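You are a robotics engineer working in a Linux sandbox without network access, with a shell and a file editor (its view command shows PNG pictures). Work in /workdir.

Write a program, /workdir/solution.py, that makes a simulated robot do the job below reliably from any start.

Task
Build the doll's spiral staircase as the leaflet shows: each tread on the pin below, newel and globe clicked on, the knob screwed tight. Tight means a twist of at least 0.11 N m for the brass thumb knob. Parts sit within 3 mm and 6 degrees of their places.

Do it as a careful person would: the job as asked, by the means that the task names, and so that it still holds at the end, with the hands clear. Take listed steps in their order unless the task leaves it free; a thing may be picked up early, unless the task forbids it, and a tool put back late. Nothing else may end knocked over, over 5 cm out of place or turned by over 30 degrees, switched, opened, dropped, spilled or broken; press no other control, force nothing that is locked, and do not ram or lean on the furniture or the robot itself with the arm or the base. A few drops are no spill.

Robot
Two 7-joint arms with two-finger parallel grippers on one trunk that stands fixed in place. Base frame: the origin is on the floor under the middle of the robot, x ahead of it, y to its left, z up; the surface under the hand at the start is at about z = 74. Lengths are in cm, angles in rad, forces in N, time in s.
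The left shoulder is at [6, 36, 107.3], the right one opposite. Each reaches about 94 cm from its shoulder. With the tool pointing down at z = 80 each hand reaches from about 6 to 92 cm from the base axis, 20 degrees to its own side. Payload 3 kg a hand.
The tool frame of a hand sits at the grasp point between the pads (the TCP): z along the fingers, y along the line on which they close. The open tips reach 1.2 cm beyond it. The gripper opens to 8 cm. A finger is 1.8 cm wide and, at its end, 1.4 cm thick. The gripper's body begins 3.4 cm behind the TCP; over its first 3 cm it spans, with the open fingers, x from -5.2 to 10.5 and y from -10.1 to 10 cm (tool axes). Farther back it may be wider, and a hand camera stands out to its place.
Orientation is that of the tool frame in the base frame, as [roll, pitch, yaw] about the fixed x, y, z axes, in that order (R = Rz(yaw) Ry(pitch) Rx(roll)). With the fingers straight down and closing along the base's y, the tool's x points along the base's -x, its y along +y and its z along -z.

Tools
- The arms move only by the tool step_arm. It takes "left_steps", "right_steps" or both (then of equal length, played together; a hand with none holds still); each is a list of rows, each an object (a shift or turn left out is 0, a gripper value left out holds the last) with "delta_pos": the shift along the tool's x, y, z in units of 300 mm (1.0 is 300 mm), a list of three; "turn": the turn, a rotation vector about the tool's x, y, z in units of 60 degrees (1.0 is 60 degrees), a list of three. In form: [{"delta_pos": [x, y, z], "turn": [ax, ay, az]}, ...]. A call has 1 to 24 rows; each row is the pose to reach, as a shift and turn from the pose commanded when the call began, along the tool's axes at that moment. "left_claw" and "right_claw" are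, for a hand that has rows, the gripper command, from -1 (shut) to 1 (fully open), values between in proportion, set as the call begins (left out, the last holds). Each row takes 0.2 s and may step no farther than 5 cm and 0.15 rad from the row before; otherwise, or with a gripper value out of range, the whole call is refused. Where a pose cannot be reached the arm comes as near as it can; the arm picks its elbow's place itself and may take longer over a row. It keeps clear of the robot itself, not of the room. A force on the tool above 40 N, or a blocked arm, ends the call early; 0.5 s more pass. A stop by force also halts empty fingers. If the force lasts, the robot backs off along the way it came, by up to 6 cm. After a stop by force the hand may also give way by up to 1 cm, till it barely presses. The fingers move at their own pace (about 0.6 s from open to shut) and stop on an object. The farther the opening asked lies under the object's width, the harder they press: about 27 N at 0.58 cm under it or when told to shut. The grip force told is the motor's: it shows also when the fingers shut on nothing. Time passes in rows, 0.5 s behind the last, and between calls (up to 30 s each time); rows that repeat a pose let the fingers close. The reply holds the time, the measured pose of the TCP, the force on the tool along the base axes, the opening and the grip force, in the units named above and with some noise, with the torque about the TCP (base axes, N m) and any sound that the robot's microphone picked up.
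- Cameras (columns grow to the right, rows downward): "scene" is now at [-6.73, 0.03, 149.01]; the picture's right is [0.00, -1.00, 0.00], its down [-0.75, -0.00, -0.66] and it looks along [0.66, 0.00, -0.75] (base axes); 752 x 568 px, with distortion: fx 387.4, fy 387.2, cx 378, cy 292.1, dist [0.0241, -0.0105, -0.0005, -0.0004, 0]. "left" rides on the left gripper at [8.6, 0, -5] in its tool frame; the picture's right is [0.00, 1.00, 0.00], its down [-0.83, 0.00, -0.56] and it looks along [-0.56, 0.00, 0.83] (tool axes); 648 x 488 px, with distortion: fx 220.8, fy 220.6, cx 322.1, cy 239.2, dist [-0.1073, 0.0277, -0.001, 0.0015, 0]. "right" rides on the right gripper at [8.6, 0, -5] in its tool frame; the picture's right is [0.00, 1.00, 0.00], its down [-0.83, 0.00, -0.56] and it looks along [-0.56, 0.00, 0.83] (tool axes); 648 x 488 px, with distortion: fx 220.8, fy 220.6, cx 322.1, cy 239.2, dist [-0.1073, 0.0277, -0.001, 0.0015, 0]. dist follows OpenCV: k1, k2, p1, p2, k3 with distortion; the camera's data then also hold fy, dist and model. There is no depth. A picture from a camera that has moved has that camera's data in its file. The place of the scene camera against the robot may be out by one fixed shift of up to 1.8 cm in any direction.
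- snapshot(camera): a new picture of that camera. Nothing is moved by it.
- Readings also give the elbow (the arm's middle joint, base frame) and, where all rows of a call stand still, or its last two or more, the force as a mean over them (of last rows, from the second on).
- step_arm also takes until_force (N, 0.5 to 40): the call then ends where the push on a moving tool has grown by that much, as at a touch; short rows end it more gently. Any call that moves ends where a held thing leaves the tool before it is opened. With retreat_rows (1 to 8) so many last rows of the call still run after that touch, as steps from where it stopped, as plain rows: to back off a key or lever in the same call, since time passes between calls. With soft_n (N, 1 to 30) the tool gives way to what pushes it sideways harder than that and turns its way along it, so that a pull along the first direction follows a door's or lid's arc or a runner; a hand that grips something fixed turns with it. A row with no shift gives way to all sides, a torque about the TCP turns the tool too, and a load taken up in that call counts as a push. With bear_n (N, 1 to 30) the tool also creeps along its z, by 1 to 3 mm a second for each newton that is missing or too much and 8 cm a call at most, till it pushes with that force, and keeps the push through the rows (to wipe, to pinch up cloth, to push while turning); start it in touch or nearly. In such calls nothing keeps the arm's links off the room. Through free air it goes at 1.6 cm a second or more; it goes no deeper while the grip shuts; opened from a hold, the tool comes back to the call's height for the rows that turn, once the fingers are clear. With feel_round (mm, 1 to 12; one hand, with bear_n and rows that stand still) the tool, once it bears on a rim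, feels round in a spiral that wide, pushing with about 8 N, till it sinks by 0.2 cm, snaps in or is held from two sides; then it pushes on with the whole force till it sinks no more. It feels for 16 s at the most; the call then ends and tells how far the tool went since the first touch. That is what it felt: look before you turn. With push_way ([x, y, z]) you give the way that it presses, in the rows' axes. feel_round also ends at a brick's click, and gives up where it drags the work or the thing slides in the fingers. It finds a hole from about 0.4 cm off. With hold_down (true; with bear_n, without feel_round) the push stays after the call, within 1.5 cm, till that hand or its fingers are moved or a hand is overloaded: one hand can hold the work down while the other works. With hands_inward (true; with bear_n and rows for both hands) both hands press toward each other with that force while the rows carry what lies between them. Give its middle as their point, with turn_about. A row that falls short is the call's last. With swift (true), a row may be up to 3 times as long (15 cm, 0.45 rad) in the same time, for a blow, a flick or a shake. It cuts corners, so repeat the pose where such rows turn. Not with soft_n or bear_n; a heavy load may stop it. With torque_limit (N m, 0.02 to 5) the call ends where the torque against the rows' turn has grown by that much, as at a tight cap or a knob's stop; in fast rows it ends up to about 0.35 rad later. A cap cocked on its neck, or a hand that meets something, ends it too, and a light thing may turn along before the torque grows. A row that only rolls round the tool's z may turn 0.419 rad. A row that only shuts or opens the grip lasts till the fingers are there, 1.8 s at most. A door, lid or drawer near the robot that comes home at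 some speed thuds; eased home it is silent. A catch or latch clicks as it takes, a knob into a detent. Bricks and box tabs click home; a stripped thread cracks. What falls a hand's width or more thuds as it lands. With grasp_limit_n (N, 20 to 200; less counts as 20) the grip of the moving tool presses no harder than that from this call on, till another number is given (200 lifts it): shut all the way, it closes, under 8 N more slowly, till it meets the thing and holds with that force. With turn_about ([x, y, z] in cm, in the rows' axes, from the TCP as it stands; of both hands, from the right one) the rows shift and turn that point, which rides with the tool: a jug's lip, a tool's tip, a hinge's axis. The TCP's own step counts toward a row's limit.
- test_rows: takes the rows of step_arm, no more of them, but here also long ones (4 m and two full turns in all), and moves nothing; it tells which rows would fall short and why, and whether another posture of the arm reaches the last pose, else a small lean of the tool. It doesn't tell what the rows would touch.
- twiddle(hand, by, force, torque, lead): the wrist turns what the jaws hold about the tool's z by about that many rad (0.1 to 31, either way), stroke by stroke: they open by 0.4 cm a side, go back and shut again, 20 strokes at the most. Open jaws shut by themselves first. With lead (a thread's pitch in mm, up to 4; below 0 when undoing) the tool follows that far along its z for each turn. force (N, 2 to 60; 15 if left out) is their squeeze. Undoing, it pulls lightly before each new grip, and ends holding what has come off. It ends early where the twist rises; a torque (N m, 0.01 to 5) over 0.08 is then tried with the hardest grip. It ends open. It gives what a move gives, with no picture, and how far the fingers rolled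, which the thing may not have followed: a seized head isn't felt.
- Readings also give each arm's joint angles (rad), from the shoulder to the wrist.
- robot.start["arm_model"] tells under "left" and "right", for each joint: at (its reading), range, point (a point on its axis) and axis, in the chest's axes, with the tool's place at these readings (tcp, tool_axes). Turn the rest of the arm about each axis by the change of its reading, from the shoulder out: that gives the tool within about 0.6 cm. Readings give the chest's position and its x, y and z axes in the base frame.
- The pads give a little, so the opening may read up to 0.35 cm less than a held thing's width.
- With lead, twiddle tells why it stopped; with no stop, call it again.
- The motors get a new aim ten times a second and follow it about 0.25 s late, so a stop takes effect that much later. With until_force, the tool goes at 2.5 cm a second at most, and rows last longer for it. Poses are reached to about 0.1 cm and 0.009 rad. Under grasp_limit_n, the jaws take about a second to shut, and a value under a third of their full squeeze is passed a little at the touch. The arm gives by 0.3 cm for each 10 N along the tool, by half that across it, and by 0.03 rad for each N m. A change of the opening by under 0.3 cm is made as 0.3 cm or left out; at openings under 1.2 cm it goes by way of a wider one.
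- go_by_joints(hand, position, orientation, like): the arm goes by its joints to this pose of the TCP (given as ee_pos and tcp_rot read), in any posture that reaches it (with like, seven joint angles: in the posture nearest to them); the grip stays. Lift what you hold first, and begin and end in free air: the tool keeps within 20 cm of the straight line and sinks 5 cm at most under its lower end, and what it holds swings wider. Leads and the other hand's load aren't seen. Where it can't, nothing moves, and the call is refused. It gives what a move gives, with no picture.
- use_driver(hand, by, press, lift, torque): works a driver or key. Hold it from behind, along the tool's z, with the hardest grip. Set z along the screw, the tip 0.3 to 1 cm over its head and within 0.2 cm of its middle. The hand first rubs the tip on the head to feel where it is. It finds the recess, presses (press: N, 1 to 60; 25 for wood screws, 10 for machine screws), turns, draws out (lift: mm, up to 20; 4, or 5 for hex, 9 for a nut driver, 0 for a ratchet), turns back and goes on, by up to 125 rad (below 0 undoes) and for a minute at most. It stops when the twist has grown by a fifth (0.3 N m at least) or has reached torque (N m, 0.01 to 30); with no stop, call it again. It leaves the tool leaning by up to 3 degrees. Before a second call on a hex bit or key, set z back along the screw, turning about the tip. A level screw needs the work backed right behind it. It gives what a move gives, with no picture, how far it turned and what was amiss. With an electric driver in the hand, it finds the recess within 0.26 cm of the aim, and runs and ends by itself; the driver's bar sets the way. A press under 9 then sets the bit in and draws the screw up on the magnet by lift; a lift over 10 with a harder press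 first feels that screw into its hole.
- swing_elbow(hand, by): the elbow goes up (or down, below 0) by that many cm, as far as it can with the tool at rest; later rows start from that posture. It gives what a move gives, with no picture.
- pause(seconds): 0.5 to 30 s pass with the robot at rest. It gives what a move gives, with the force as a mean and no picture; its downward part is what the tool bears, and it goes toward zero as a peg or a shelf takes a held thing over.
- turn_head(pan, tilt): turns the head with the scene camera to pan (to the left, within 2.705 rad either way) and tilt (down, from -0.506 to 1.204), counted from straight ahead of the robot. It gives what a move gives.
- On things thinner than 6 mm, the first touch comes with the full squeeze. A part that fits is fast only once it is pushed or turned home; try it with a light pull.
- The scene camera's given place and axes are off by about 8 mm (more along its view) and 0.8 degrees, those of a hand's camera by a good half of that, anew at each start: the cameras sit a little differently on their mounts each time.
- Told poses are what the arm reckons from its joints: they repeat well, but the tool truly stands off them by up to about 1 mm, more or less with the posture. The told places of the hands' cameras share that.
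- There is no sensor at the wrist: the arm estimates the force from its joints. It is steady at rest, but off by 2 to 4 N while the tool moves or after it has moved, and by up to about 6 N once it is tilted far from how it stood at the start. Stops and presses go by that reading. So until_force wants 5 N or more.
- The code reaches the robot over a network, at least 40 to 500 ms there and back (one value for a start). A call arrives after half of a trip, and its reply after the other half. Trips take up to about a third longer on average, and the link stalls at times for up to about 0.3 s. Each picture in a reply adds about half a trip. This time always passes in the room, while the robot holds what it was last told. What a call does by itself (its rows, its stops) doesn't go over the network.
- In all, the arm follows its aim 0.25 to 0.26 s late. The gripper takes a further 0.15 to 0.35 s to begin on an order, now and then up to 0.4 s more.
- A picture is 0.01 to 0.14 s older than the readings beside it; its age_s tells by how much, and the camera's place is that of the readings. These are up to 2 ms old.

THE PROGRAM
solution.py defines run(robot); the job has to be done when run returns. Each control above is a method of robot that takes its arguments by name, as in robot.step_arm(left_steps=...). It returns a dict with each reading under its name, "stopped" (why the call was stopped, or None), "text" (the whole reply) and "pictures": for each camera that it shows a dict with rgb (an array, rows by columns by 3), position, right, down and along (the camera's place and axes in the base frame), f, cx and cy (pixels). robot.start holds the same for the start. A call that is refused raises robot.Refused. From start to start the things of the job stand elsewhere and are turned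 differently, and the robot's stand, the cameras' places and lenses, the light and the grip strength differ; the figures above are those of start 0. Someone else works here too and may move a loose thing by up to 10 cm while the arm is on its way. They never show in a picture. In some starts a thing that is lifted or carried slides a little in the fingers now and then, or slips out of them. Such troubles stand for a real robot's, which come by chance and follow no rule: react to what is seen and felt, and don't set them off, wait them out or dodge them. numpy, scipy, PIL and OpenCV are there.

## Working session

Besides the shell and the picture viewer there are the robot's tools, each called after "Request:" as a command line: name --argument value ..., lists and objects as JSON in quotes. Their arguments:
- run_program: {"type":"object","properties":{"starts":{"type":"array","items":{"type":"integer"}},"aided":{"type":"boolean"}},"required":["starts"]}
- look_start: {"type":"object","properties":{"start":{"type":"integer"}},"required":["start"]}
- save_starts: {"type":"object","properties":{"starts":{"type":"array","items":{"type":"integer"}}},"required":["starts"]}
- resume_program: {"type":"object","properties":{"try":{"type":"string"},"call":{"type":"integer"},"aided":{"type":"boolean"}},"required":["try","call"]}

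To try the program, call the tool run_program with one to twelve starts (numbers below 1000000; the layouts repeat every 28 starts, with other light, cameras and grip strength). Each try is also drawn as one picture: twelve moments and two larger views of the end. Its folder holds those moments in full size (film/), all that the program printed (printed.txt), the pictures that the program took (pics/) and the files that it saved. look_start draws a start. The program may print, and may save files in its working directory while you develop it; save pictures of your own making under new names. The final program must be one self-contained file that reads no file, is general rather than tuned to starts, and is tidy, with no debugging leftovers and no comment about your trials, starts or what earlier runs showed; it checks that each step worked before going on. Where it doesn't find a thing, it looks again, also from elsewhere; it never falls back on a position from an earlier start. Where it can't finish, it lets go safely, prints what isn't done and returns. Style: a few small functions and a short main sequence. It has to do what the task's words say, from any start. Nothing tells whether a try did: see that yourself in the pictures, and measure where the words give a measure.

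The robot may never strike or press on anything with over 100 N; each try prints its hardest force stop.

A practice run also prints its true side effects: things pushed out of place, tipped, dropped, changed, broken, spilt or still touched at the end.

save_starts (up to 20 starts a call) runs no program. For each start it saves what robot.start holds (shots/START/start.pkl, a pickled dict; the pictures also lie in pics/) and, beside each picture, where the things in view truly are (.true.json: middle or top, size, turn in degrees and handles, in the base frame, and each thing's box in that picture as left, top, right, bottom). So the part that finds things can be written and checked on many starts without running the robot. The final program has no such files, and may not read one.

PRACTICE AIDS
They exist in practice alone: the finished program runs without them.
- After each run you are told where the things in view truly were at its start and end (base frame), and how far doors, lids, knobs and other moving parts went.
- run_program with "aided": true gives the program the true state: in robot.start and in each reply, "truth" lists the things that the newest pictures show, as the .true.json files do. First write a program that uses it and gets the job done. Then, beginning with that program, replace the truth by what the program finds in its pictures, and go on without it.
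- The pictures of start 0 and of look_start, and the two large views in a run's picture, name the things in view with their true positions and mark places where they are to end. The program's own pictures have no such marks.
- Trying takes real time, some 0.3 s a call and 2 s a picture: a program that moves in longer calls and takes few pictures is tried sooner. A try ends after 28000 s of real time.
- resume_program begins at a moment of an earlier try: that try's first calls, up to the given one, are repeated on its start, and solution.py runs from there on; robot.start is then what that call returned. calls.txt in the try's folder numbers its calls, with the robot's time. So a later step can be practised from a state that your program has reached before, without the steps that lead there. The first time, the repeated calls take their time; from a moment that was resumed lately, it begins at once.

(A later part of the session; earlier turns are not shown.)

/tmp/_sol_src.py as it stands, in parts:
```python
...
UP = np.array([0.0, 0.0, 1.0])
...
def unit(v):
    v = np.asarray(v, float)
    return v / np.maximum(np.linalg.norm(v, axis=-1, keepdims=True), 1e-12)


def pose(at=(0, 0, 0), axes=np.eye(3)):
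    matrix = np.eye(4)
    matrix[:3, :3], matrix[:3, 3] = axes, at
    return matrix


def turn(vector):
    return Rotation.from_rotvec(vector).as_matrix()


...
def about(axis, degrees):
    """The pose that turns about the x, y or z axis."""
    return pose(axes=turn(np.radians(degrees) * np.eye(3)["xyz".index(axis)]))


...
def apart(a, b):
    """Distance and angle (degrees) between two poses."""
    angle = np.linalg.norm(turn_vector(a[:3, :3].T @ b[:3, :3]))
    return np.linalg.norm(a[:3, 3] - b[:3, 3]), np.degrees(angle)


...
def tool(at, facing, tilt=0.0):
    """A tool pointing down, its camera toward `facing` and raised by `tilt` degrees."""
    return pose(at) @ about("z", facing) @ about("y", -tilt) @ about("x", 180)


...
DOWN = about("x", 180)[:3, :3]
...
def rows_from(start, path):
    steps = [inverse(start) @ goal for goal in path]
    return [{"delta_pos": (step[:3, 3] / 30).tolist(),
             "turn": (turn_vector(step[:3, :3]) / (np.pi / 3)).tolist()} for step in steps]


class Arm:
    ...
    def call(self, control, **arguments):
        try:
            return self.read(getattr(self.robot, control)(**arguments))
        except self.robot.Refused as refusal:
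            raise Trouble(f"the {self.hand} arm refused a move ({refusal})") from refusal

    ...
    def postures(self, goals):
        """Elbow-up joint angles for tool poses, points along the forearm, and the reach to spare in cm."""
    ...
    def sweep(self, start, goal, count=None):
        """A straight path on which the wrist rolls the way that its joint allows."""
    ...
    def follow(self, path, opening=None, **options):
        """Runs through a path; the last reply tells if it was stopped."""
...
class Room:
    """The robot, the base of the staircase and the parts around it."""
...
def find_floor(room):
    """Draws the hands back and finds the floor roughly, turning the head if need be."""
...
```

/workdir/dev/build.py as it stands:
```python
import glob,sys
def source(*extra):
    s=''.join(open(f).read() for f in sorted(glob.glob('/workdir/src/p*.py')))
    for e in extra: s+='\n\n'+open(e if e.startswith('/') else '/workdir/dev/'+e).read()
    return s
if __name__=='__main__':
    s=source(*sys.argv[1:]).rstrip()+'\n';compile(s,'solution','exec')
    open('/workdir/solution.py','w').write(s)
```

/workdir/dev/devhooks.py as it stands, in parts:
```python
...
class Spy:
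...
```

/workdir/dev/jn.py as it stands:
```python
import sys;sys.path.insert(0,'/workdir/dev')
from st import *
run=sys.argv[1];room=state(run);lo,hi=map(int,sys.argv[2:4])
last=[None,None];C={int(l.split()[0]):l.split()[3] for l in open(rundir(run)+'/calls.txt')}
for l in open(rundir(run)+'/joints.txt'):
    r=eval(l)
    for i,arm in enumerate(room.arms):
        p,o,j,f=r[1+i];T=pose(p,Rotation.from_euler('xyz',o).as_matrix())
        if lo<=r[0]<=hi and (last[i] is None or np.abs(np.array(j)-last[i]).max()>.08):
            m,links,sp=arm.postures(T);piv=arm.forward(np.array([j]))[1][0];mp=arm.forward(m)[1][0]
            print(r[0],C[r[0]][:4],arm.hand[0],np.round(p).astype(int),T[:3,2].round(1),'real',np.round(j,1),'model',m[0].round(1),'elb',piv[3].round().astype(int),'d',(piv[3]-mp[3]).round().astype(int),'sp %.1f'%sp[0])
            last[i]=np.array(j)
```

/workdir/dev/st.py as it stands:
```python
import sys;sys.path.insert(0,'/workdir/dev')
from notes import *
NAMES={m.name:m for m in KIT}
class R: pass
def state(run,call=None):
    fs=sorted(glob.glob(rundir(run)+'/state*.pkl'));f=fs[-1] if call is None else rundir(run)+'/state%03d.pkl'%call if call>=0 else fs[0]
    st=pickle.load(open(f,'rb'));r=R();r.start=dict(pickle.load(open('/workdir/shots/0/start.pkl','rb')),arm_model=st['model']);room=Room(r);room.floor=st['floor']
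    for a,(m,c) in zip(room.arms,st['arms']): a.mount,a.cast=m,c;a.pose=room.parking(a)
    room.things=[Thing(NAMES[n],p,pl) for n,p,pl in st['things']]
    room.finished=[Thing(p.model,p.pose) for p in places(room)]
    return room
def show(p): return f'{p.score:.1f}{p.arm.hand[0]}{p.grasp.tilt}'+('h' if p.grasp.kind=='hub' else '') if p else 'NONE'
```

```bash
cd /workdir; python dev/jn.py 028_start31 160 170;echo; python dev/jn.py 028_start31 211 226; echo; python dev/jn.py 028_start31 302 309; echo;  python dev/jn.py 028_start31 380 388; echo; python dev/jn.py 028_start31 429 443; echo; python dev/jn.py 028_start33 256 272; sed -n 163,171p runs/028_start31/calls.txt
```

```text
161 step l [ 61  53 108] [ 0. -0. -1.] real [-0.2  0.1 -0.1  1.9  0.   1.1 -0.3] model [-0.2  0.1 -0.2  1.9  0.   1.1 -0.3] elb [ 16  39 138] d [0 0 0] sp 14.9
161 step r [51  2 90] [-0.3  0.8 -0.6] real [0.2 0.4 0.3 2.1 1.2 0.9 0.8] model [0.1 0.5 0.4 2.1 1.1 0.9 0.8] elb [ 26 -29 133] d [-1  1  0] sp 12.6
165 step r [48  5 97] [-0.1  0.7 -0.7] real [ 0.3  0.2  0.4  2.2  1.2  0.7 -0.1] model [ 0.2  0.2  0.5  2.2  1.2  0.7 -0. ] elb [ 18 -29 137] d [0 0 0] sp 10.4
166 step r [40 10 97] [ 0.5  0.5 -0.7] real [ 1.7  0.3 -0.6  2.1  2.4 -0.1 -3.5] model [ 1.4  0.2 -0.4  2.5  0.2 -0.3 -1.4] elb [  9 -20 136] d [-2  3 -1] sp 2.4
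167 step r [36 14 97] [ 0.7  0.4 -0.6] real [ 2.5  1.  -1.2  2.2  1.9  0.1 -3.6] model [ 0.6  0.1  0.4  2.3 -1.9  0.5 -0.7] elb [-11 -13 123] d [-25  13 -15] sp 9.3

212 step l [ 61  53 108] [ 0. -0. -1.] real [-0.2  0.1 -0.1  2.   0.   1.1 -0.3] model [-0.2  0.1 -0.2  2.   0.   1.1 -0.3] elb [ 16  39 138] d [0 0 0] sp 14.8
212 step r [54 -6 92] [-0.  -0.1 -1. ] real [ 0.1  0.3  0.5  2.1 -0.3  0.8 -0.7] model [ 0.3  0.3  0.3  2.1 -0.2  0.8 -0.8] elb [ 23 -30 135] d [ 1 -2  0] sp 12.6
213 step r [49 -9 89] [ 0.7  0.1 -0.7] real [ 0.2  0.2  0.3  2.4 -2.2  0.4 -0.4] model [ 0.3  0.2  0.2  2.4 -2.2  0.4 -0.3] elb [ 18 -31 137] d [0 0 0] sp 7.3
214 snap r [ 48 -10  88] [ 0.8  0.1 -0.6] real [ 0.3  0.1  0.3  2.5 -2.4  0.6 -0.4] model [ 0.2  0.1  0.4  2.5 -2.4  0.6 -0.4] elb [ 17 -30 138] d [0 0 0] sp 4.8
216 snap r [ 49 -10  85] [ 0.8  0.1 -0.6] real [ 0.3  0.3  0.3  2.5 -2.5  0.7 -0.4] model [ 0.5  0.3  0.1  2.5 -2.5  0.6 -0.3] elb [ 21 -29 136] d [ 1 -1  0] sp 3.7
218 step r [ 50 -10  82] [ 0.8  0.1 -0.6] real [ 0.3  0.4  0.3  2.5 -2.5  0.7 -0.3] model [ 0.6  0.4 -0.   2.4 -2.6  0.7 -0.2] elb [ 23 -29 134] d [ 2 -3  0] sp 3.1
220 step r [ 50 -10  85] [ 0.8  0.1 -0.6] real [ 0.3  0.3  0.3  2.5 -2.5  0.7 -0.4] model [ 0.5  0.3  0.1  2.5 -2.5  0.6 -0.3] elb [ 21 -29 135] d [ 1 -2  0] sp 3.7
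223 step r [ 50 -10  88] [ 0.8  0.1 -0.6] real [ 0.3  0.2  0.3  2.5 -2.5  0.6 -0.4] model [ 0.4  0.2  0.2  2.5 -2.5  0.6 -0.4] elb [ 19 -30 137] d [ 0 -1  0] sp 4.4
224 step r [43 34 87] [ 0.8  0.3 -0.6] real [ 0.8  0.9  0.5  1.5 -1.8  0.8 -1.1] model [ 1.1  0.9 -0.   1.5 -1.5  0.6 -1.1] elb [ 24 -12 121] d [ 6 -3 -1] sp 8.5

302 step l [ 61  53 108] [-0.  0. -1.] real [-0.3  0.1 -0.   1.9 -0.   1.1 -0.3] model [-0.2  0.1 -0.2  1.9  0.   1.1 -0.3] elb [ 16  39 138] d [0 0 0] sp 14.9
302 step r [53  1 92] [-0.6  0.5 -0.7] real [-0.2  0.7  0.8  1.8  0.3  1.2  1.1] model [0.2 0.6 0.3 1.8 0.6 1.3 0.9] elb [ 32 -35 127] d [ 3 -6 -2] sp 14.5
303 go_b r [ 61 -39 108] [-0. -0. -1.] real [-0.7  0.   0.6  2.  -0.   1.1 -0.1] model [-0.   0.  -0.   2.  -0.   1.1 -0.1] elb [ 14 -36 139] d [0 0 0] sp 13.5
306 step l [48  9 97] [ 0.5  0.1 -0.9] real [-0.  -0.1  0.6  2.6 -0.8  0.4 -0.3] model [ 0.2 -0.1  0.3  2.5 -0.9  0.4 -0.3] elb [  9  31 139] d [-1 -1  0] sp 5.8
307 step l [ 39 -22  90] [ 0.8  0.1 -0.6] real [ 0.6  0.7  0.7  1.8 -1.5  1.3 -0.7] model [ 1.   0.6  0.3  1.8 -1.3  1.1 -0.7] elb [ 23  17 127] d [ 6  2 -2] sp 15.7

380 step l [ 61  53 108] [-0.  0. -1.] real [-0.3  0.1  0.   2.  -0.   1.1 -0.3] model [-0.2  0.1 -0.2  2.   0.   1.1 -0.3] elb [ 16  39 138] d [0 0 0] sp 14.8
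380 step r [53  1 93] [ 0.8 -0.1 -0.6] real [-1.1 -0.9  1.8  2.3 -0.6  0.1 -1.4] model [ 0.6  0.3  0.2  2.2 -1.7  0.8 -0.9] elb [  2 -10 126] d [-17  16  -9] sp 10.6
381 step r [ 54 -20  99] [ 0.5 -0.1 -0.8] real [-0.8 -0.3  1.2  2.6 -0.2  0.1 -1.2] model [ 0.  -0.1  0.2  2.6 -0.9  0.3 -0.7] elb [  7 -27 139] d [-3  7 -1] sp 5.5
382 step r [ 58 -38 108] [ 0. -0. -1.] real [-0.9 -0.1  0.9  2.1  0.1  1.1 -0.1] model [-0.  -0.1 -0.   2.2 -0.   1.1 -0.1] elb [ 12 -33 139] d [0 3 0] sp 11.8
383 go_b r [ 61 -39 108] [ 0. -0. -1.] real [-0.9  0.   0.9  2.  -0.   1.1 -0.1] model [-0.  -0.  -0.   2.  -0.   1.1 -0.1] elb [ 14 -36 139] d [0 0 0] sp 13.4
386 step l [48  9 97] [ 0.5  0.1 -0.9] real [-0.1 -0.1  0.7  2.6 -0.8  0.4 -0.3] model [ 0.2 -0.1  0.3  2.5 -0.9  0.4 -0.3] elb [  9  31 139] d [-1 -1  0] sp 5.9
387 step l [ 39 -21  90] [ 0.8  0.1 -0.6] real [ 0.6  0.7  0.8  1.8 -1.6  1.3 -0.7] model [ 1.   0.6  0.3  1.9 -1.3  1.1 -0.7] elb [ 24  18 127] d [ 6  2 -2] sp 15.9

430 go_b l [ 61  53 108] [-0.  0. -1.] real [-0.4  0.1  0.1  1.9 -0.   1.1 -0.3] model [-0.2  0.1 -0.2  1.9  0.   1.1 -0.3] elb [ 16  39 138] d [0 0 0] sp 14.9
430 go_b r [ 61 -39 108] [ 0. -0. -1.] real [-1.8 -0.   1.7  2.   0.   1.1 -0.1] model [-0.   0.  -0.   2.  -0.   1.1 -0.1] elb [ 14 -36 139] d [0 1 0] sp 13.4
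431 step r [ 61 -39 108] [ 0.  0. -1.] real [-1.6  0.   1.5  2.  -0.   1.1 -0.1] model [-0.  -0.  -0.   2.   0.   1.1 -0.1] elb [ 14 -37 139] d [0 0 0] sp 13.4
433 step l [49 12 98] [ 0.5  0.1 -0.8] real [-0.4 -0.2  0.9  2.6 -0.8  0.3 -0.3] model [ 0.2 -0.1  0.4  2.6 -1.   0.4 -0.1] elb [  7  30 139] d [-2 -3  0] sp 5.2
434 snap l [ 37 -27  88] [ 0.9  0.1 -0.4] real [-1.1 -1.1  2.2  1.7 -0.5  0.7 -1.1] model [ 1.2  0.8  0.2  1.6 -1.5  1.3 -0.8] elb [ -2   6 118] d [-18  -3  -6] sp 11.2
438 step l [ 40 -27  82] [ 0.9  0.1 -0.4] real [-1.2 -1.2  2.2  1.6 -0.5  0.7 -1.1] model [ 1.2  0.9  0.2  1.5 -1.5  1.2 -0.8] elb [  0   5 114] d [-17  -3  -6] sp 9.7
441 step l [ 40 -27  89] [ 0.9  0.1 -0.4] real [-1.1 -1.1  2.2  1.7 -0.5  0.7 -1.2] model [ 1.1  0.8  0.2  1.6 -1.5  1.3 -0.9] elb [ -1   6 118] d [-17  -4  -6] sp 11.1

256 step l [74 -9 88] [ 0.8  0.3 -0.6] real [ 0.9  1.  -0.3  1.3 -1.   0.7 -1.3] model [ 0.7  1.  -0.   1.3 -1.2  0.8 -1.2] elb [ 27  13 118] d [-2 -2  0] sp 5.4
256 step r [ 61 -49 108] [ 0. -0. -1.] real [-0.1  0.  -0.1  2.   0.   1.1 -0.2] model [-0.1  0.  -0.1  2.   0.   1.1 -0.2] elb [ 15 -38 138] d [0 0 0] sp 14.2
259 step l [ 72 -10  95] [ 0.8  0.3 -0.6] real [ 0.9  0.8 -0.3  1.4 -1.   0.8 -1.3] model [ 0.7  0.8  0.   1.4 -1.2  0.9 -1.2] elb [ 25  14 123] d [-3 -3  0] sp 7.0
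262 step l [ 67  14 105] [ 0.5  0.2 -0.9] real [ 0.7  0.2 -0.3  2.  -0.5  0.6 -0.7] model [ 0.3  0.2  0.1  2.  -0.6  0.6 -0.7] elb [ 18  29 137] d [-1 -2  0] sp 13.8
263 step l [ 61  43 108] [ 0.  0. -1.] real [ 0.4  0.  -0.5  2.   0.   1.1 -0.1] model [-0.1  0.  -0.1  2.  -0.   1.1 -0.1] elb [ 15  37 139] d [0 0 0] sp 13.7
266 step r [ 57 -31 112] [ 0.3  0.2 -0.9] real [ 0.1 -0.3 -0.   2.4  0.2  0.7 -1.2] model [ 0.  -0.3  0.   2.4  0.2  0.8 -1.2] elb [  4 -37 140] d [ 0 -1  0] sp 8.3
267 step r [ 47   6 113] [ 0.8  0.4 -0.5] real [-0.7 -0.6  1.3  2.5 -0.4 -0.3 -2. ] model [-0.8 -0.8  1.3  2.4 -1.1 -0.5 -1.2] elb [ -1 -20 135] d [ 1 -5  4] sp 0.2
268 step r [46 13 99] [ 0.8  0.4 -0.3] real [-1.  -1.   1.9  2.4  0.1 -0.6 -2.3] model [ 0.7  0.2  0.3  2.2 -2.3  0.7 -0.7] elb [ -3  -8 121] d [-19  17 -15] sp 6.3
271 step r [ 49  -3 111] [ 0.7  0.4 -0.6] real [-0.1 -0.3  0.8  2.6  0.1 -0.2 -2.2] model [-0.1 -0.3  0.7  2.6 -0.3 -0.2 -1.8] elb [  3 -30 139] d [0 0 0] sp 4.8
272 step r [ 59 -40 111] [ 0.2  0.1 -1. ] real [-0.3 -0.2  0.2  2.2  0.2  1.  -0.7] model [-0.1 -0.2 -0.   2.2  0.1  1.  -0.7] elb [  9 -35 140] d [0 1 0] sp 11.3
163 369.5 s pause
164 372.5 s step_arm
165 378.2 s step_arm
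166 383.7 s step_arm
167 388.1 s step_arm
168 389.1 s step_arm
169 390.2 s step_arm
170 395.8 s step_arm
171 401.2 s step_arm
```

```bash
cd /workdir; cat > /tmp/x.py <<'E'
def txt(r): return [l for l in r['text'].split('\n') if not l.startswith(('left_','right_','chest','head ','left joints','right joints'))]
def run(robot):
    robot=Spy(robot);room=Room(robot);L,R=room.arms;REC=[]
    find_floor(room)
    def show(tag,arm,r): print(tag,np.round(arm.joints,2),arm.pose[:3,3].round(1),txt(r))
    def gbj(arm,T,like=None):
        like=arm.postures(T)[0][0] if like is None else np.array(like)
        print('like',np.round(like,2))
        try: show(' gbj',arm,arm.call("go_by_joints",hand=arm.hand,position=T[:3,3].tolist(),orientation=Rotation.from_matrix(T[:3,:3]).as_euler("xyz").tolist(),like=like.tolist()))
        except Trouble as e: print(e)
    def go(arm,T,n=4):
        path=arm.sweep(arm.pose,T)
        for k in range(0,len(path),n):
            j=arm.joints;a=arm.aim;arm.follow(path[k:k+n]);REC.append((arm.hand,j,a,path[k:k+n],arm.joints,arm.pose))
        print(' go',np.round(arm.joints,2),'model',arm.postures(T)[0][0].round(2),np.round(apart(arm.pose,T),1))
    def aim(p,z,f):
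        z=unit(z);return pose(p,turn(unit(np.cross(-UP,z))*np.arccos(-z[2]))@about('z',f)[:3,:3]@DOWN)
    P=tool((61,-40,108),180)
    gbj(R,P)
    j=R.postures(P)[0][0];gbj(R,P,j+[1.5,0,-1.5,0,0,0,0]);show(' pause',R,R.call('pause',seconds=1));gbj(R,P);show(' pause',R,R.call('pause',seconds=1))
    A=aim((55,5,103),(.8,-.2,-.6),90);B=aim((70,-6,108),(.6,.5,-.6),130);C=aim((45,10,103),(.7,.4,-.6),90)
    gbj(R,A);gbj(R,B);gbj(R,A);gbj(R,C);gbj(R,P)
    go(R,B);go(R,A)
    show(' swing',R,R.call('swing_elbow',hand='right',by=30))
    gbj(R,A)
    go(R,aim((48,5,103),(-.1,.7,-.7),130));go(R,C)
    show(' swing',R,R.call('swing_elbow',hand='right',by=30))
    gbj(R,C);gbj(R,P)
    for T in (aim((39,-21,92),(.8,.1,-.6),270),aim((37,-27,92),(.9,.1,-.4),270)):
        path=L.sweep(L.pose,T,20)
        print(robot.test_rows(left_steps=rows_from(L.aim,path)))
    pickle.dump(REC,open('rec.pkl','wb'))
E
python dev/build.py devhooks.py main.py /tmp/x.py && echo ok
```

```text
ok
```

Request:
run_program --starts '[0]' --aided true

```text
start 0: the program ran to its end; ended at 139 s after 86 calls; force stops 0; side effects: none; picture: runs/029_start0/film.png
truly, at the start (base frame, cm): stair tread middle [48.5, 18.1, 78.7], turned -17.0 degrees; stair tread middle [62.2, -34.1, 78.7], turned -79.0 degrees; stair tread middle [49.1, 31.5, 78.7], turned -83.0 degrees; stair tread middle [48.8, -27.2, 78.7], turned 23.0 degrees; stair tread middle [59.2, 20.9, 78.7], turned -105.0 degrees; stair tread middle [58.3, -14.0, 78.7], turned -63.0 degrees; stair tread middle [58.6, 40.5, 78.7], turned 178.0 degrees; stair tread middle [44.2, -38.3, 78.5], turned 64.0 degrees; stair tread middle [68.8, 18.2, 78.7], turned 16.0 degrees; stair tread middle [69.3,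 -14.6, 78.7], turned 71.0 degrees; stair tread middle [70.9, 32.4, 78.7], turned 60.0 degrees; wide landing middle [71.6, -33.2, 78.7], turned -109.0 degrees; wooden collar middle [53.3, 4.2, 75.9], turned -150.0 degrees; tiny bay topiary middle [59.3, -24.0, 77.4], turned -22.0 degrees; brass thumb knob middle [59.1, 33.1, 76.2], turned 56.0 degrees; newel post middle [48.8, 1.4, 78.4], turned -90.0 degrees
truly, at the end (base frame, cm): stair tread middle [48.5, 18.1, 78.7], turned -17.0 degrees; stair tread middle [62.2, -34.1, 78.7], turned -79.0 degrees; stair tread middle [49.1, 31.5, 78.7], turned -83.0 degrees; stair tread middle [48.8, -27.2, 78.7], turned 23.0 degrees; stair tread middle [59.2, 20.9, 78.7], turned -105.0 degrees; stair tread middle [58.3, -14.0, 78.7], turned -63.0 degrees; stair tread middle [58.6, 40.5, 78.7], turned 178.0 degrees; stair tread middle [44.2, -38.3, 78.5], turned 64.0 degrees; stair tread middle [68.8, 18.2, 78.7], turned 16.0 degrees; stair tread middle [69.3, -14.6, 78.7], turned 71.0 degrees; stair tread middle [70.9, 32.4, 78.7], turned 60.0 degrees; wide landing middle [71.6, -33.2, 78.7], turned -109.0 degrees; wooden collar middle [53.3, 4.2, 75.9], turned -150.0 degrees; tiny bay topiary middle [59.3, -24.0, 77.4], turned -22.0 degrees; brass thumb knob middle [59.1, 33.1, 76.2], turned 56.0 degrees; newel post middle [48.8, 1.4, 78.4], turned -90.0 degrees
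 [-0.07, -0.175, -0.192] rad about the base axes)', 'left hand would fall short': 'row 14, 15, 16, 17, 18, 19, 20 (row 14: joint 7 at its end (1 is at the shoulder); short by 0.7 cm and 0.838 rad; no clear posture reaches the last pose from here; it does with the tool turned by [-0.07, -0.175, -0.192] rad about the base axes)', 'truth': [{'name': 'stair tread', 'centre': [48.5, 18.1, 78.7], 'size': [8.1, 4.8, 7.5], 'yaw': -17.0, 'tilt': 0, 'foot_top_z': [74.9, 82.4]}, {'name': 'stair tread', 'centre': [62.2, -34.1, 78.7], 'size': [8.1, 4.8, 7.5], 'yaw': -79.0, 'tilt': 0, 'foot_top_z': [74.9, 82.4]}, {'name': 'stair tread', 'centre': [49.1, 31.5, 78.7], 'size': [8.1, 4.8, 7.5], 'yaw': -83.0, 'tilt': 0, 'foot_top_z': [74.9, 82.4]}, {'name': 'stair tread', 'centre': [48.8, -27.2, 78.7], 'size': [8.1, 4.8, 7.5], 'yaw': 23.0, 'tilt': 0, 'foot_top_z': [74.9, 82.4]}, {'name': 'stair tread', 'centre': [59.2, 20.9, 78.7], 'size': [8.1, 4.8, 7.5], 'yaw': -105.0, 'tilt': 0, 'foot_top_z': [74.9, 82.4]}, {'name': 'stair tread', 'centre': [58.3, -14.0, 78.7], 'size': [8.1, 4.8, 7.5], 'yaw': -63.0, 'tilt': 0, 'foot_top_z': [74.9, 82.4]}, {'name': 'stair tread', 'centre': [58.6, 40.5, 78.7], 'size': [8.1, 4.8, 7.5], 'yaw': 178.0, 'tilt': 0, 'foot_top_z': [74.9, 82.4]}, {'name': 'stair tread', 'centre': [44.2, -38.3, 78.5], 'size': [8.1, 4.8, 7.5], 'yaw': 64.0, 'tilt': 10, 'foot_top_z': [73.9, 83.0]}, {'name': 'stair tread', 'centre': [68.8, 18.2, 78.7], 'size': [8.1, 4.8, 7.5], 'yaw': 16.0, 'tilt': 0, 'foot_top_z': [74.9, 82.4]}, {'name': 'stair tread', 'centre': [69.3, -14.6, 78.7], 'size': [8.1, 4.8, 7.5], 'yaw': 71.0, 'tilt': 0, 'foot_top_z': [74.9, 82.4]}, {'name': 'stair tread', 'centre': [70.9, 32.4, 78.7], 'size': [8.1, 4.8, 7.5], 'yaw': 60.0, 'tilt': 0, 'foot_top_z': [74.9, 82.4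]}, {'name': 'wide landing', 'centre': [71.6, -33.2, 78.7], 'size': [8.1, 7.0, 7.6], 'yaw': -109.0, 'tilt': 0, 'foot_top_z': [74.9, 82.5]}, {'name': 'wooden collar', 'centre': [53.3, 4.2, 75.9], 'size': [1.8, 1.8, 2.0], 'yaw': -150.0, 'tilt': 0, 'foot_top_z': [74.9, 76.9]}, {'name': 'tiny bay topiary', 'centre': [59.3, -24.0, 77.4], 'size': [2.4, 2.4, 5.1], 'yaw': -22.0, 'tilt': 0, 'foot_top_z': [74.9, 80.0]}, {'name': 'brass thumb knob', 'centre': [59.1, 33.1, 76.2], 'size': [2.5, 2.5, 2.6], 'yaw': 56.0, 'tilt': 0, 'foot_top_z': [74.9, 77.5]}, {'name': 'newel post', 'centre': [48.8, 1.4, 78.4], 'size': [1.4, 1.4, 7.0], 'yaw': -90.0, 'tilt': 0, 'foot_top_z': [74.9, 81.9]}], 'pictures': {}}
```

```bash
cd /workdir; cat runs/029_start0/printed.txt | cut -c1-1200
```

```text
like [-0.04  0.   -0.04  2.04  0.    1.1  -0.07]
 gbj [ 0.04  0.   -0.12  2.04  0.    1.1  -0.08] [ 61. -40. 108.] ['time_s: 10.2']
like [ 1.46  0.   -1.54  2.04  0.    1.1  -0.07]
 gbj [ 1.4   0.08 -1.5   2.04  0.09  1.1  -0.13] [ 61. -40. 108.] ['time_s: 14.1']
 pause [ 1.4   0.08 -1.5   2.04  0.09  1.1  -0.14] [ 61. -40. 108.] ['time_s: 15.7']
like [-0.04  0.   -0.04  2.04  0.    1.1  -0.07]
 gbj [ 0.64  0.01 -0.72  2.04  0.01  1.1  -0.08] [ 61. -40. 108.] ['time_s: 18.9']
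 pause [ 0.64  0.01 -0.72  2.04  0.01  1.1  -0.08] [ 61. -40. 108.] ['time_s: 20.4']
like [ 0.58  0.22  0.28  2.06 -1.33  0.89 -2.95]
 gbj [ 0.61  0.22  0.24  2.05 -1.32  0.88 -2.95] [ 55.   5. 103.] ['time_s: 25.1']
like [-0.05  0.31  0.62  1.98  1.03  0.01  0.31]
 gbj [-0.01  0.3   0.58  1.98  1.05  0.02  0.3 ] [ 70.  -6. 108.] ['time_s: 30.2']
like [ 0.58  0.22  0.28  2.06 -1.33  0.89 -2.95]
 gbj [ 0.51  0.22  0.35  2.06 -1.35  0.9  -2.95] [ 55.   5. 103.] ['time_s: 35.4']
like [ 0.37  0.07  0.45  2.24 -1.87  0.27 -2.15]
 gbj [ 0.47  0.07  0.35  2.24 -1.87  0.27 -2.16] [ 45.  10. 103.] ['time_s: 37.2']
like [-0.04  0.   -0.04  2.04  0.    1.1  -0.07]
 gbj [ 0.    0.   -0.08  2.04  0.    1.1  -0.07] [ 61. -40. 108.] ['time_s: 40.8']
 go [0.2  0.28 0.35 1.96 1.2  0.08 0.19] model [-0.05  0.31  0.62  1.98  1.03  0.01  0.31] [0.  0.4]
 go [ 1.63  0.3  -0.85  2.08 -1.1   0.67 -3.03] model [ 0.58  0.22  0.28  2.06 -1.33  0.89 -2.95] [0.  0.2]
 swing [ 1.3   0.23 -0.49  2.07 -1.2   0.76 -2.98] [ 55.   5. 103.] ['time_s: 75.3', 'right hand out of reach, approached as far as the arm can: row 1']
like [ 0.58  0.22  0.28  2.06 -1.33  0.89 -2.95]
 gbj [ 0.58  0.22  0.28  2.06 -1.33  0.89 -2.95] [ 55.   5. 103.] ['time_s: 77.3']
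 go [0.36 0.06 0.3  2.22 1.1  0.75 0.72] model [0.24 0.07 0.42 2.22 1.09 0.74 0.73] [0.  0.2]
 go [ 2.25  0.49 -1.38  2.47 -0.06 -0.27 -3.54] model [ 0.37  0.07  0.45  2.24 -1.87  0.27 -2.15] [0.  0.3]
 swing [ 2.25  0.49 -1.38  2.47 -0.06 -0.27 -3.54] [ 45.  10. 103.] ['time_s: 131.6', 'right hand out of reach, approached as far as the arm can: row 1']
like [ 0.37  0.07  0.45  2.24 -1.87  0.27 -2.15]
 gbj [ 0.43  0.07  0.39  2.24 -1.86  0.26 -2.16] [ 45.  10. 103.] ['time_s: 135.5']
like [-0.04  0.   -0.04  2.04  0.    1.1  -0.07]
 gbj [-0.03  0.   -0.04  2.04  0.    1.1  -0.07] [ 61. -40. 108.] ['time_s: 139.1']
{'stopped': None, 'text': 'left hand would fall short: row 14, 15, 16, 17, 18, 19, 20 (row 14: joint 7 at its end (1 is at the shoulder); short by 0.4 cm and 0.82 rad; another posture of the arm reaches the last pose)', 'left hand would fall short': 'row 14, 15, 16, 17, 18, 19, 20 (row 14: joint 7 at its end (1 is at the shoulder); short by 0.4 cm and 0.82 rad; another posture of the arm reaches the last pose)', 'truth': [{'name': 'stair tread', 'centre': [48.5, 18.1, 78.7], 'size': [8.1, 4.8, 7.5], 'yaw': -17.0, 'tilt': 0, 'foot_top_z': [74.9, 82.4]}, {'name': 'stair tread', 'centre': [62.2, -34.1, 78.7], 'size': [8.1, 4.8, 7.5], 'yaw': -79.0, 'tilt': 0, 'foot_top_z': [74.9, 82.4]}, {'name': 'stair tread', 'centre': [49.1, 31.5, 78.7], 'size': [8.1, 4.8, 7.5], 'yaw': -83.0, 'tilt': 0, 'foot_top_z': [74.9, 82.4]}, {'name': 'stair tread', 'centre': [48.8, -27.2, 78.7], 'size': [8.1, 4.8, 7.5], 'yaw': 23.0, 'tilt': 0, 'foot_top_z': [74.9, 82.4]}, {'name': 'stair tread', 'centre': [59.2, 20.9, 78.7], 'size': [8.1, 4.8, 7.5], 'yaw': -105.0, 'tilt': 0, 'foot_top_z': [74.9, 82.4]}, {'name': 'stair tread', 'centre': [58.3, -14.0, 78.7], 'size': [8.1, 4.8, 7.5], 'yaw':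 -63.0, 'tilt': 0, 'f
{'stopped': None, 'text': 'left hand would fall short: row 14, 15, 16, 17, 18, 19, 20 (row 14: joint 7 at its end (1 is at the shoulder); short by 0.7 cm and 0.838 rad; no clear posture reaches the last pose from here; it does with the tool turned by [-0.07, -0.175, -0.192] rad about the base axes)', 'left hand would fall short': 'row 14, 15, 16, 17, 18, 19, 20 (row 14: joint 7 at its end (1 is at the shoulder); short by 0.7 cm and 0.838 rad; no clear posture reaches the last pose from here; it does with the tool turned by [-0.07, -0.175, -0.192] rad about the base axes)', 'truth': [{'name': 'stair tread', 'centre': [48.5, 18.1, 78.7], 'size': [8.1, 4.8, 7.5], 'yaw': -17.0, 'tilt': 0, 'foot_top_z': [74.9, 82.4]}, {'name': 'stair tread', 'centre': [62.2, -34.1, 78.7], 'size': [8.1, 4.8, 7.5], 'yaw': -79.0, 'tilt': 0, 'foot_top_z': [74.9, 82.4]}, {'name': 'stair tread', 'centre': [49.1, 31.5, 78.7], 'size': [8.1, 4.8, 7.5], 'yaw': -83.0, 'tilt': 0, 'foot_top_z': [74.9, 82.4]}, {'name': 'stair tread', 'centre': [48.8, -27.2, 78.7], 'size': [8.1, 4.8, 7.5], 'yaw': 23.0, 'tilt': 0, 'foot_top_z': [74.9, 82.4]}, {'name': 'stair tread', 'centre': [59.2, 20.9, 78.7], 'size': [8.1, 4.8, 7.5]
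```

```bash
cd /workdir; ls; wc -l src/*; ls dev; cat src/p1_geometry.py src/p6_arm.py
```

```text
dev
pics
runs
shots
solution.py
src
start0
states
   94 src/p1_geometry.py
   73 src/p2_view.py
  100 src/p3_floor.py
  108 src/p4_models.py
  136 src/p5_fit.py
  168 src/p6_arm.py
  174 src/p7_room.py
  205 src/p7s_search.py
  216 src/p8_plan.py
  334 src/p9_hands.py
 1608 total
base.py
build.py
cal0.py
cal1.py
cal_s0.pkl
cal_start0.npy
cases.py
crop.py
data.py
devhooks.py
jn.py
main.py
meas.py
mont.py
notes.py
sol.py
sol_028.py
st.py
t1.py
t9.py
treadpar.py
tune.py
x1.py
x2.py
x3.py
x_exp.py
x_survey.py
"""Builds the doll's spiral staircase in the order of its leaflet.

Lengths are in cm. A pose is a 4 x 4 matrix in the robot's base frame. The
chequered floor calibrates the hand cameras; every part is then found by fitting
a model of its outline to pictures, on the table, in the hand and in its place.
"""
import contextlib
import copy
import itertools

import cv2
import numpy as np
from scipy.optimize import least_squares
from scipy.spatial import ConvexHull, cKDTree
from scipy.spatial.transform import Rotation

UP = np.array([0.0, 0.0, 1.0])
HANDS = ("left", "right")


class Trouble(Exception):
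    """A step did not work out."""


# ---------------------------------------------------------------- geometry

def unit(v):
    v = np.asarray(v, float)
    return v / np.maximum(np.linalg.norm(v, axis=-1, keepdims=True), 1e-12)


def pose(at=(0, 0, 0), axes=np.eye(3)):
    matrix = np.eye(4)
    matrix[:3, :3], matrix[:3, 3] = axes, at
    return matrix


def turn(vector):
    return Rotation.from_rotvec(vector).as_matrix()


def turn_vector(axes):
    return Rotation.from_matrix(axes).as_rotvec()


def about(axis, degrees):
    """The pose that turns about the x, y or z axis."""
    return pose(axes=turn(np.radians(degrees) * np.eye(3)["xyz".index(axis)]))


def shift(x=0.0, y=0.0, z=0.0):
    return pose((x, y, z))


def inverse(matrix):
    return pose(-matrix[:3, :3].T @ matrix[:3, 3], matrix[:3, :3].T)


def carry(matrix, points):
    return np.asarray(points, float) @ matrix[:3, :3].T + matrix[:3, 3]


def polar(radius, degrees, z=0.0):
    angle = np.radians(degrees)
    return np.stack(np.broadcast_arrays(radius * np.cos(angle), radius * np.sin(angle), z), -1)


def heading(matrix):
    return np.degrees(np.arctan2(matrix[1, 0], matrix[0, 0]))


def lean(matrix):
    return np.degrees(np.arccos(np.clip(matrix[2, 2], -1, 1)))


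def wrap(degrees):
    return (degrees + 180) % 360 - 180


def apart(a, b):
    """Distance and angle (degrees) between two poses."""
    angle = np.linalg.norm(turn_vector(a[:3, :3].T @ b[:3, :3]))
    return np.linalg.norm(a[:3, 3] - b[:3, 3]), np.degrees(angle)


def moved(matrix, by):
    return pose(matrix[:3, 3] + by, matrix[:3, :3])


def tool(at, facing, tilt=0.0):
    """A tool pointing down, its camera toward `facing` and raised by `tilt` degrees."""
    return pose(at) @ about("z", facing) @ about("y", -tilt) @ about("x", 180)


# ---------------------------------------------------------------- arms

DOWN = about("x", 180)[:3, :3]
EASY_POSTURE = np.array([0.0, 0.2, 0.0, 1.9, 0.0, 1.0, 0.0])
EMPTY = 0.15


def swing_and_twist(axes):
    """Splits a tool's attitude into a lean from straight down and a turn about the vertical."""
    hinge = np.cross(-UP, axes[:, 2])
    swing = unit(hinge) * np.arctan2(np.linalg.norm(hinge), -axes[2, 2])
    return swing, heading(turn(-swing) @ axes)


def eased(length):
    """Shares of a move that is `length` full-speed rows long, with a soft start and stop."""
    count = int(np.ceil(1.6 * length)) + 1
    return (1 - np.cos(np.linspace(0, np.pi, count + 1)[1:])) / 2


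def line(start, goal, shares):
    spin = turn_vector(start[:3, :3].T @ goal[:3, :3])
    return [pose(start[:3, 3] + s * (goal[:3, 3] - start[:3, 3]), start[:3, :3] @ turn(s * spin))
            for s in shares]


def rows_from(start, path):
    steps = [inverse(start) @ goal for goal in path]
    return [{"delta_pos": (step[:3, 3] / 30).tolist(),
             "turn": (turn_vector(step[:3, :3]) / (np.pi / 3)).tolist()} for step in steps]


class Arm:
    """One arm: its readings, its kinematics, its moves and its camera."""

    def __init__(self, robot, hand):
        self.robot, self.hand = robot, hand
        self.mount, self.cast = np.zeros(6), np.ones(3)
        self.side = 1 if hand == "left" else -1
        # The part in the fingers, its pose in the tool's frame, and the opening that frees it.
        self.load, self.held, self.wide = None, None, 8.0
        self.heard = ""
        model = robot.start["arm_model"][hand]
        chest = pose(robot.start["chest position"], np.transpose(robot.start["chest axes"]))
        self.rest, self.limits = np.array(model["at"]), np.array(model["range"])
        self.pivots = carry(chest, model["point"])
        self.hinges = unit(np.array(model["axis"]) @ chest[:3, :3].T)
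        self.rest_tool = chest @ pose(model["tcp"], np.transpose(model["tool_axes"]))
        self.read(robot.start)

    def read(self, reply):
        angles = reply[self.hand + "_tcp_rot"]
        self.aim = self.pose = pose(reply[self.hand + "_ee_pos"], Rotation.from_euler("xyz", angles).as_matrix())
        self.joints = np.array(reply[self.hand + "_joint angles"])
        self.opening = reply[self.hand + "_grip_width"]
        self.heard += reply["text"].partition("heard:")[2]
        if self.load and self.opening < EMPTY:
            name, self.load = self.load.model.name, None
            raise Trouble(f"the {name} has slipped out of the fingers")
        return reply

    def call(self, control, **arguments):
        try:
            return self.read(getattr(self.robot, control)(**arguments))
        except self.robot.Refused as refusal:
            raise Trouble(f"the {self.hand} arm refused a move ({refusal})") from refusal

    def to_hold(self, target, height=0.0):
        """The tool's pose that puts the held part at, or some height over, a target."""
        return moved(target, height * UP) @ inverse(self.held)

    def height_over(self, target):
        return (self.pose @ self.held)[2, 3] - target[2, 3]

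    def forward(self, joints):
        """Tool poses, and the places and axes of the joints, for rows of joint angles."""
        frame = np.tile(np.eye(4), (len(joints), 1, 1))
        pivots, hinges = [], []
        for pivot, hinge, angle in zip(self.pivots, self.hinges, (joints - self.rest).T):
            pivots.append(frame[:, :3, :3] @ pivot + frame[:, :3, 3])
            hinges.append(frame[:, :3, :3] @ hinge)
            step = np.tile(np.eye(4), (len(joints), 1, 1))
            step[:, :3, :3] = turn(angle[:, None] * hinge)
            step[:, :3, 3] = pivot - step[:, :3, :3] @ pivot
            frame = frame @ step
        return frame @ self.rest_tool, np.stack(pivots, 1), np.stack(hinges, 1)

    def postures(self, goals):
        """Elbow-up joint angles for tool poses, points along the forearm, and the reach to spare in cm."""
        goals = np.reshape(goals, (-1, 4, 4))
        joints = np.tile(EASY_POSTURE, (len(goals), 1))
        towards = goals[:, :3, 3] - 20 * goals[:, :3, 2] - self.pivots[0]
        joints[:, 0] = joints[:, 2] = np.arctan2(towards[:, 1], towards[:, 0]) * self.hinges[0, 2] / 2
        for _ in range(25):
            tools, pivots, hinges = self.forward(joints)
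            error = np.c_[goals[:, :3, 3] - tools[:, :3, 3], 30 * np.cross(tools[:, :3, 2], goals[:, :3, 2])]
            pointing = hinges - (hinges @ tools[:, :3, 2:3]) * tools[:, None, :3, 2]
            effect = np.concatenate([np.cross(hinges, tools[:, None, :3, 3] - pivots), 30 * pointing], 2)
            effect = effect[:, :6]
            push = np.linalg.solve(effect.transpose(0, 2, 1) @ effect + 4 * np.eye(6), error[..., None])
            step = (effect @ push)[..., 0]
            joints[:, :6] += step / np.maximum(1, 2 * np.abs(step).max(1, keepdims=True))
            joints = np.clip(joints, *self.limits.T)
            joints[:, 3] = np.maximum(joints[:, 3], 0.5)
        tools, pivots, hinges = self.forward(joints)
        roll = np.arctan2(np.sum(np.cross(tools[:, :3, 0], goals[:, :3, 0]) * hinges[:, 6], 1),
                          np.sum(tools[:, :3, 0] * goals[:, :3, 0], 1))
        middle = self.limits[6].mean()
        joints[:, 6] = middle + np.radians(wrap(np.degrees(roll - middle)))
        stretch = np.linalg.norm(self.pivots[3] - self.pivots[0]) + np.linalg.norm(self.pivots[4] - self.pivots[3])
        spare = stretch - np.linalg.norm(pivots[:, 4] - pivots[:, 0], axis=1) - np.linalg.norm(error, axis=1)
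        to_limit = np.minimum(joints - self.limits[:, 0], self.limits[:, 1] - joints).min(1)
        forearm = np.linspace(pivots[:, 3], pivots[:, 4], 9, axis=1)
        side_plate = forearm[:, 4:] - self.side * hinges[:, 5:6] * np.linspace(3, 7.5, 5)[:, None]
        links = np.concatenate([forearm, side_plate], 1)
        return joints, links, np.minimum(spare, 15 * (to_limit - 0.1))

    def wound(self):
        """How far the shoulder has wound away from the planned posture, in rad."""
        return np.abs(self.joints - self.postures(self.pose)[0][0])[:3].max()

    def sweep(self, start, goal, count=None):
        """A straight path on which the wrist rolls the way that its joint allows."""
        (swing, twist), (end_swing, end_twist) = swing_and_twist(start[:3, :3]), swing_and_twist(goal[:3, :3])
        joints = self.postures([start, goal])[0]
        roll = self.side * np.degrees(np.diff(joints[:, 6] - joints[:, 0])[0])
        roll += wrap(end_twist - twist - roll)
        angle = abs(np.radians(roll)) + np.linalg.norm(end_swing - swing)
        shares = np.linspace(0, 1, count + 1)[1:] if count else eased(max(apart(start, goal)[0] / 4.8, angle / 0.145))
        return [pose(start[:3, 3] + s * (goal[:3, 3] - start[:3, 3]),
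                     turn(swing + s * (end_swing - swing)) @ about("z", twist + s * roll)[:3, :3] @ DOWN)
                for s in shares]

    def follow(self, path, opening=None, **options):
        """Runs through a path; the last reply tells if it was stopped."""
        if opening is not None:
            options[self.hand + "_claw"] = float(np.clip(opening / 4 - 1, -1, 1))
        for first in range(0, len(path), 24):
            chunk = path[first:first + 24]
            reply = self.call("step_arm", **{self.hand + "_steps": rows_from(self.aim, chunk)}, **options)
            distance, angle = apart(self.pose, chunk[-1])
            if reply["stopped"] or distance > 1.0:
                break
            if distance < 0.15 and angle < 0.8:
                self.aim = line(chunk[-1], self.pose, [0.25])[0]
        return reply

    def run(self, path):
        """Runs through a path in free air; it must get to the end."""
        stopped = self.follow(path)["stopped"]
        distance, angle = apart(self.pose, path[-1])
        if stopped or distance > 0.5 or angle > 3:
            raise Trouble(f"the {self.hand} arm fell short on its way ({stopped or 'out of reach'})")

    def glide(self, goal, pace=4.5, **options):
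        """Moves straight, by at most `pace` cm a row."""
        distance, angle = apart(self.pose, goal)
        return self.follow(line(self.aim, goal, eased(max(distance / pace, angle / 8))) + [goal], **options)

    def grip(self, opening):
        return self.follow([self.aim], opening)

    def view(self):
        reply = self.robot.snapshot(camera=self.hand)
        view = View(reply["pictures"][self.hand], self.hand, self.pose, self.opening)
        return view.correct(self.mount).balance(self.cast)
```

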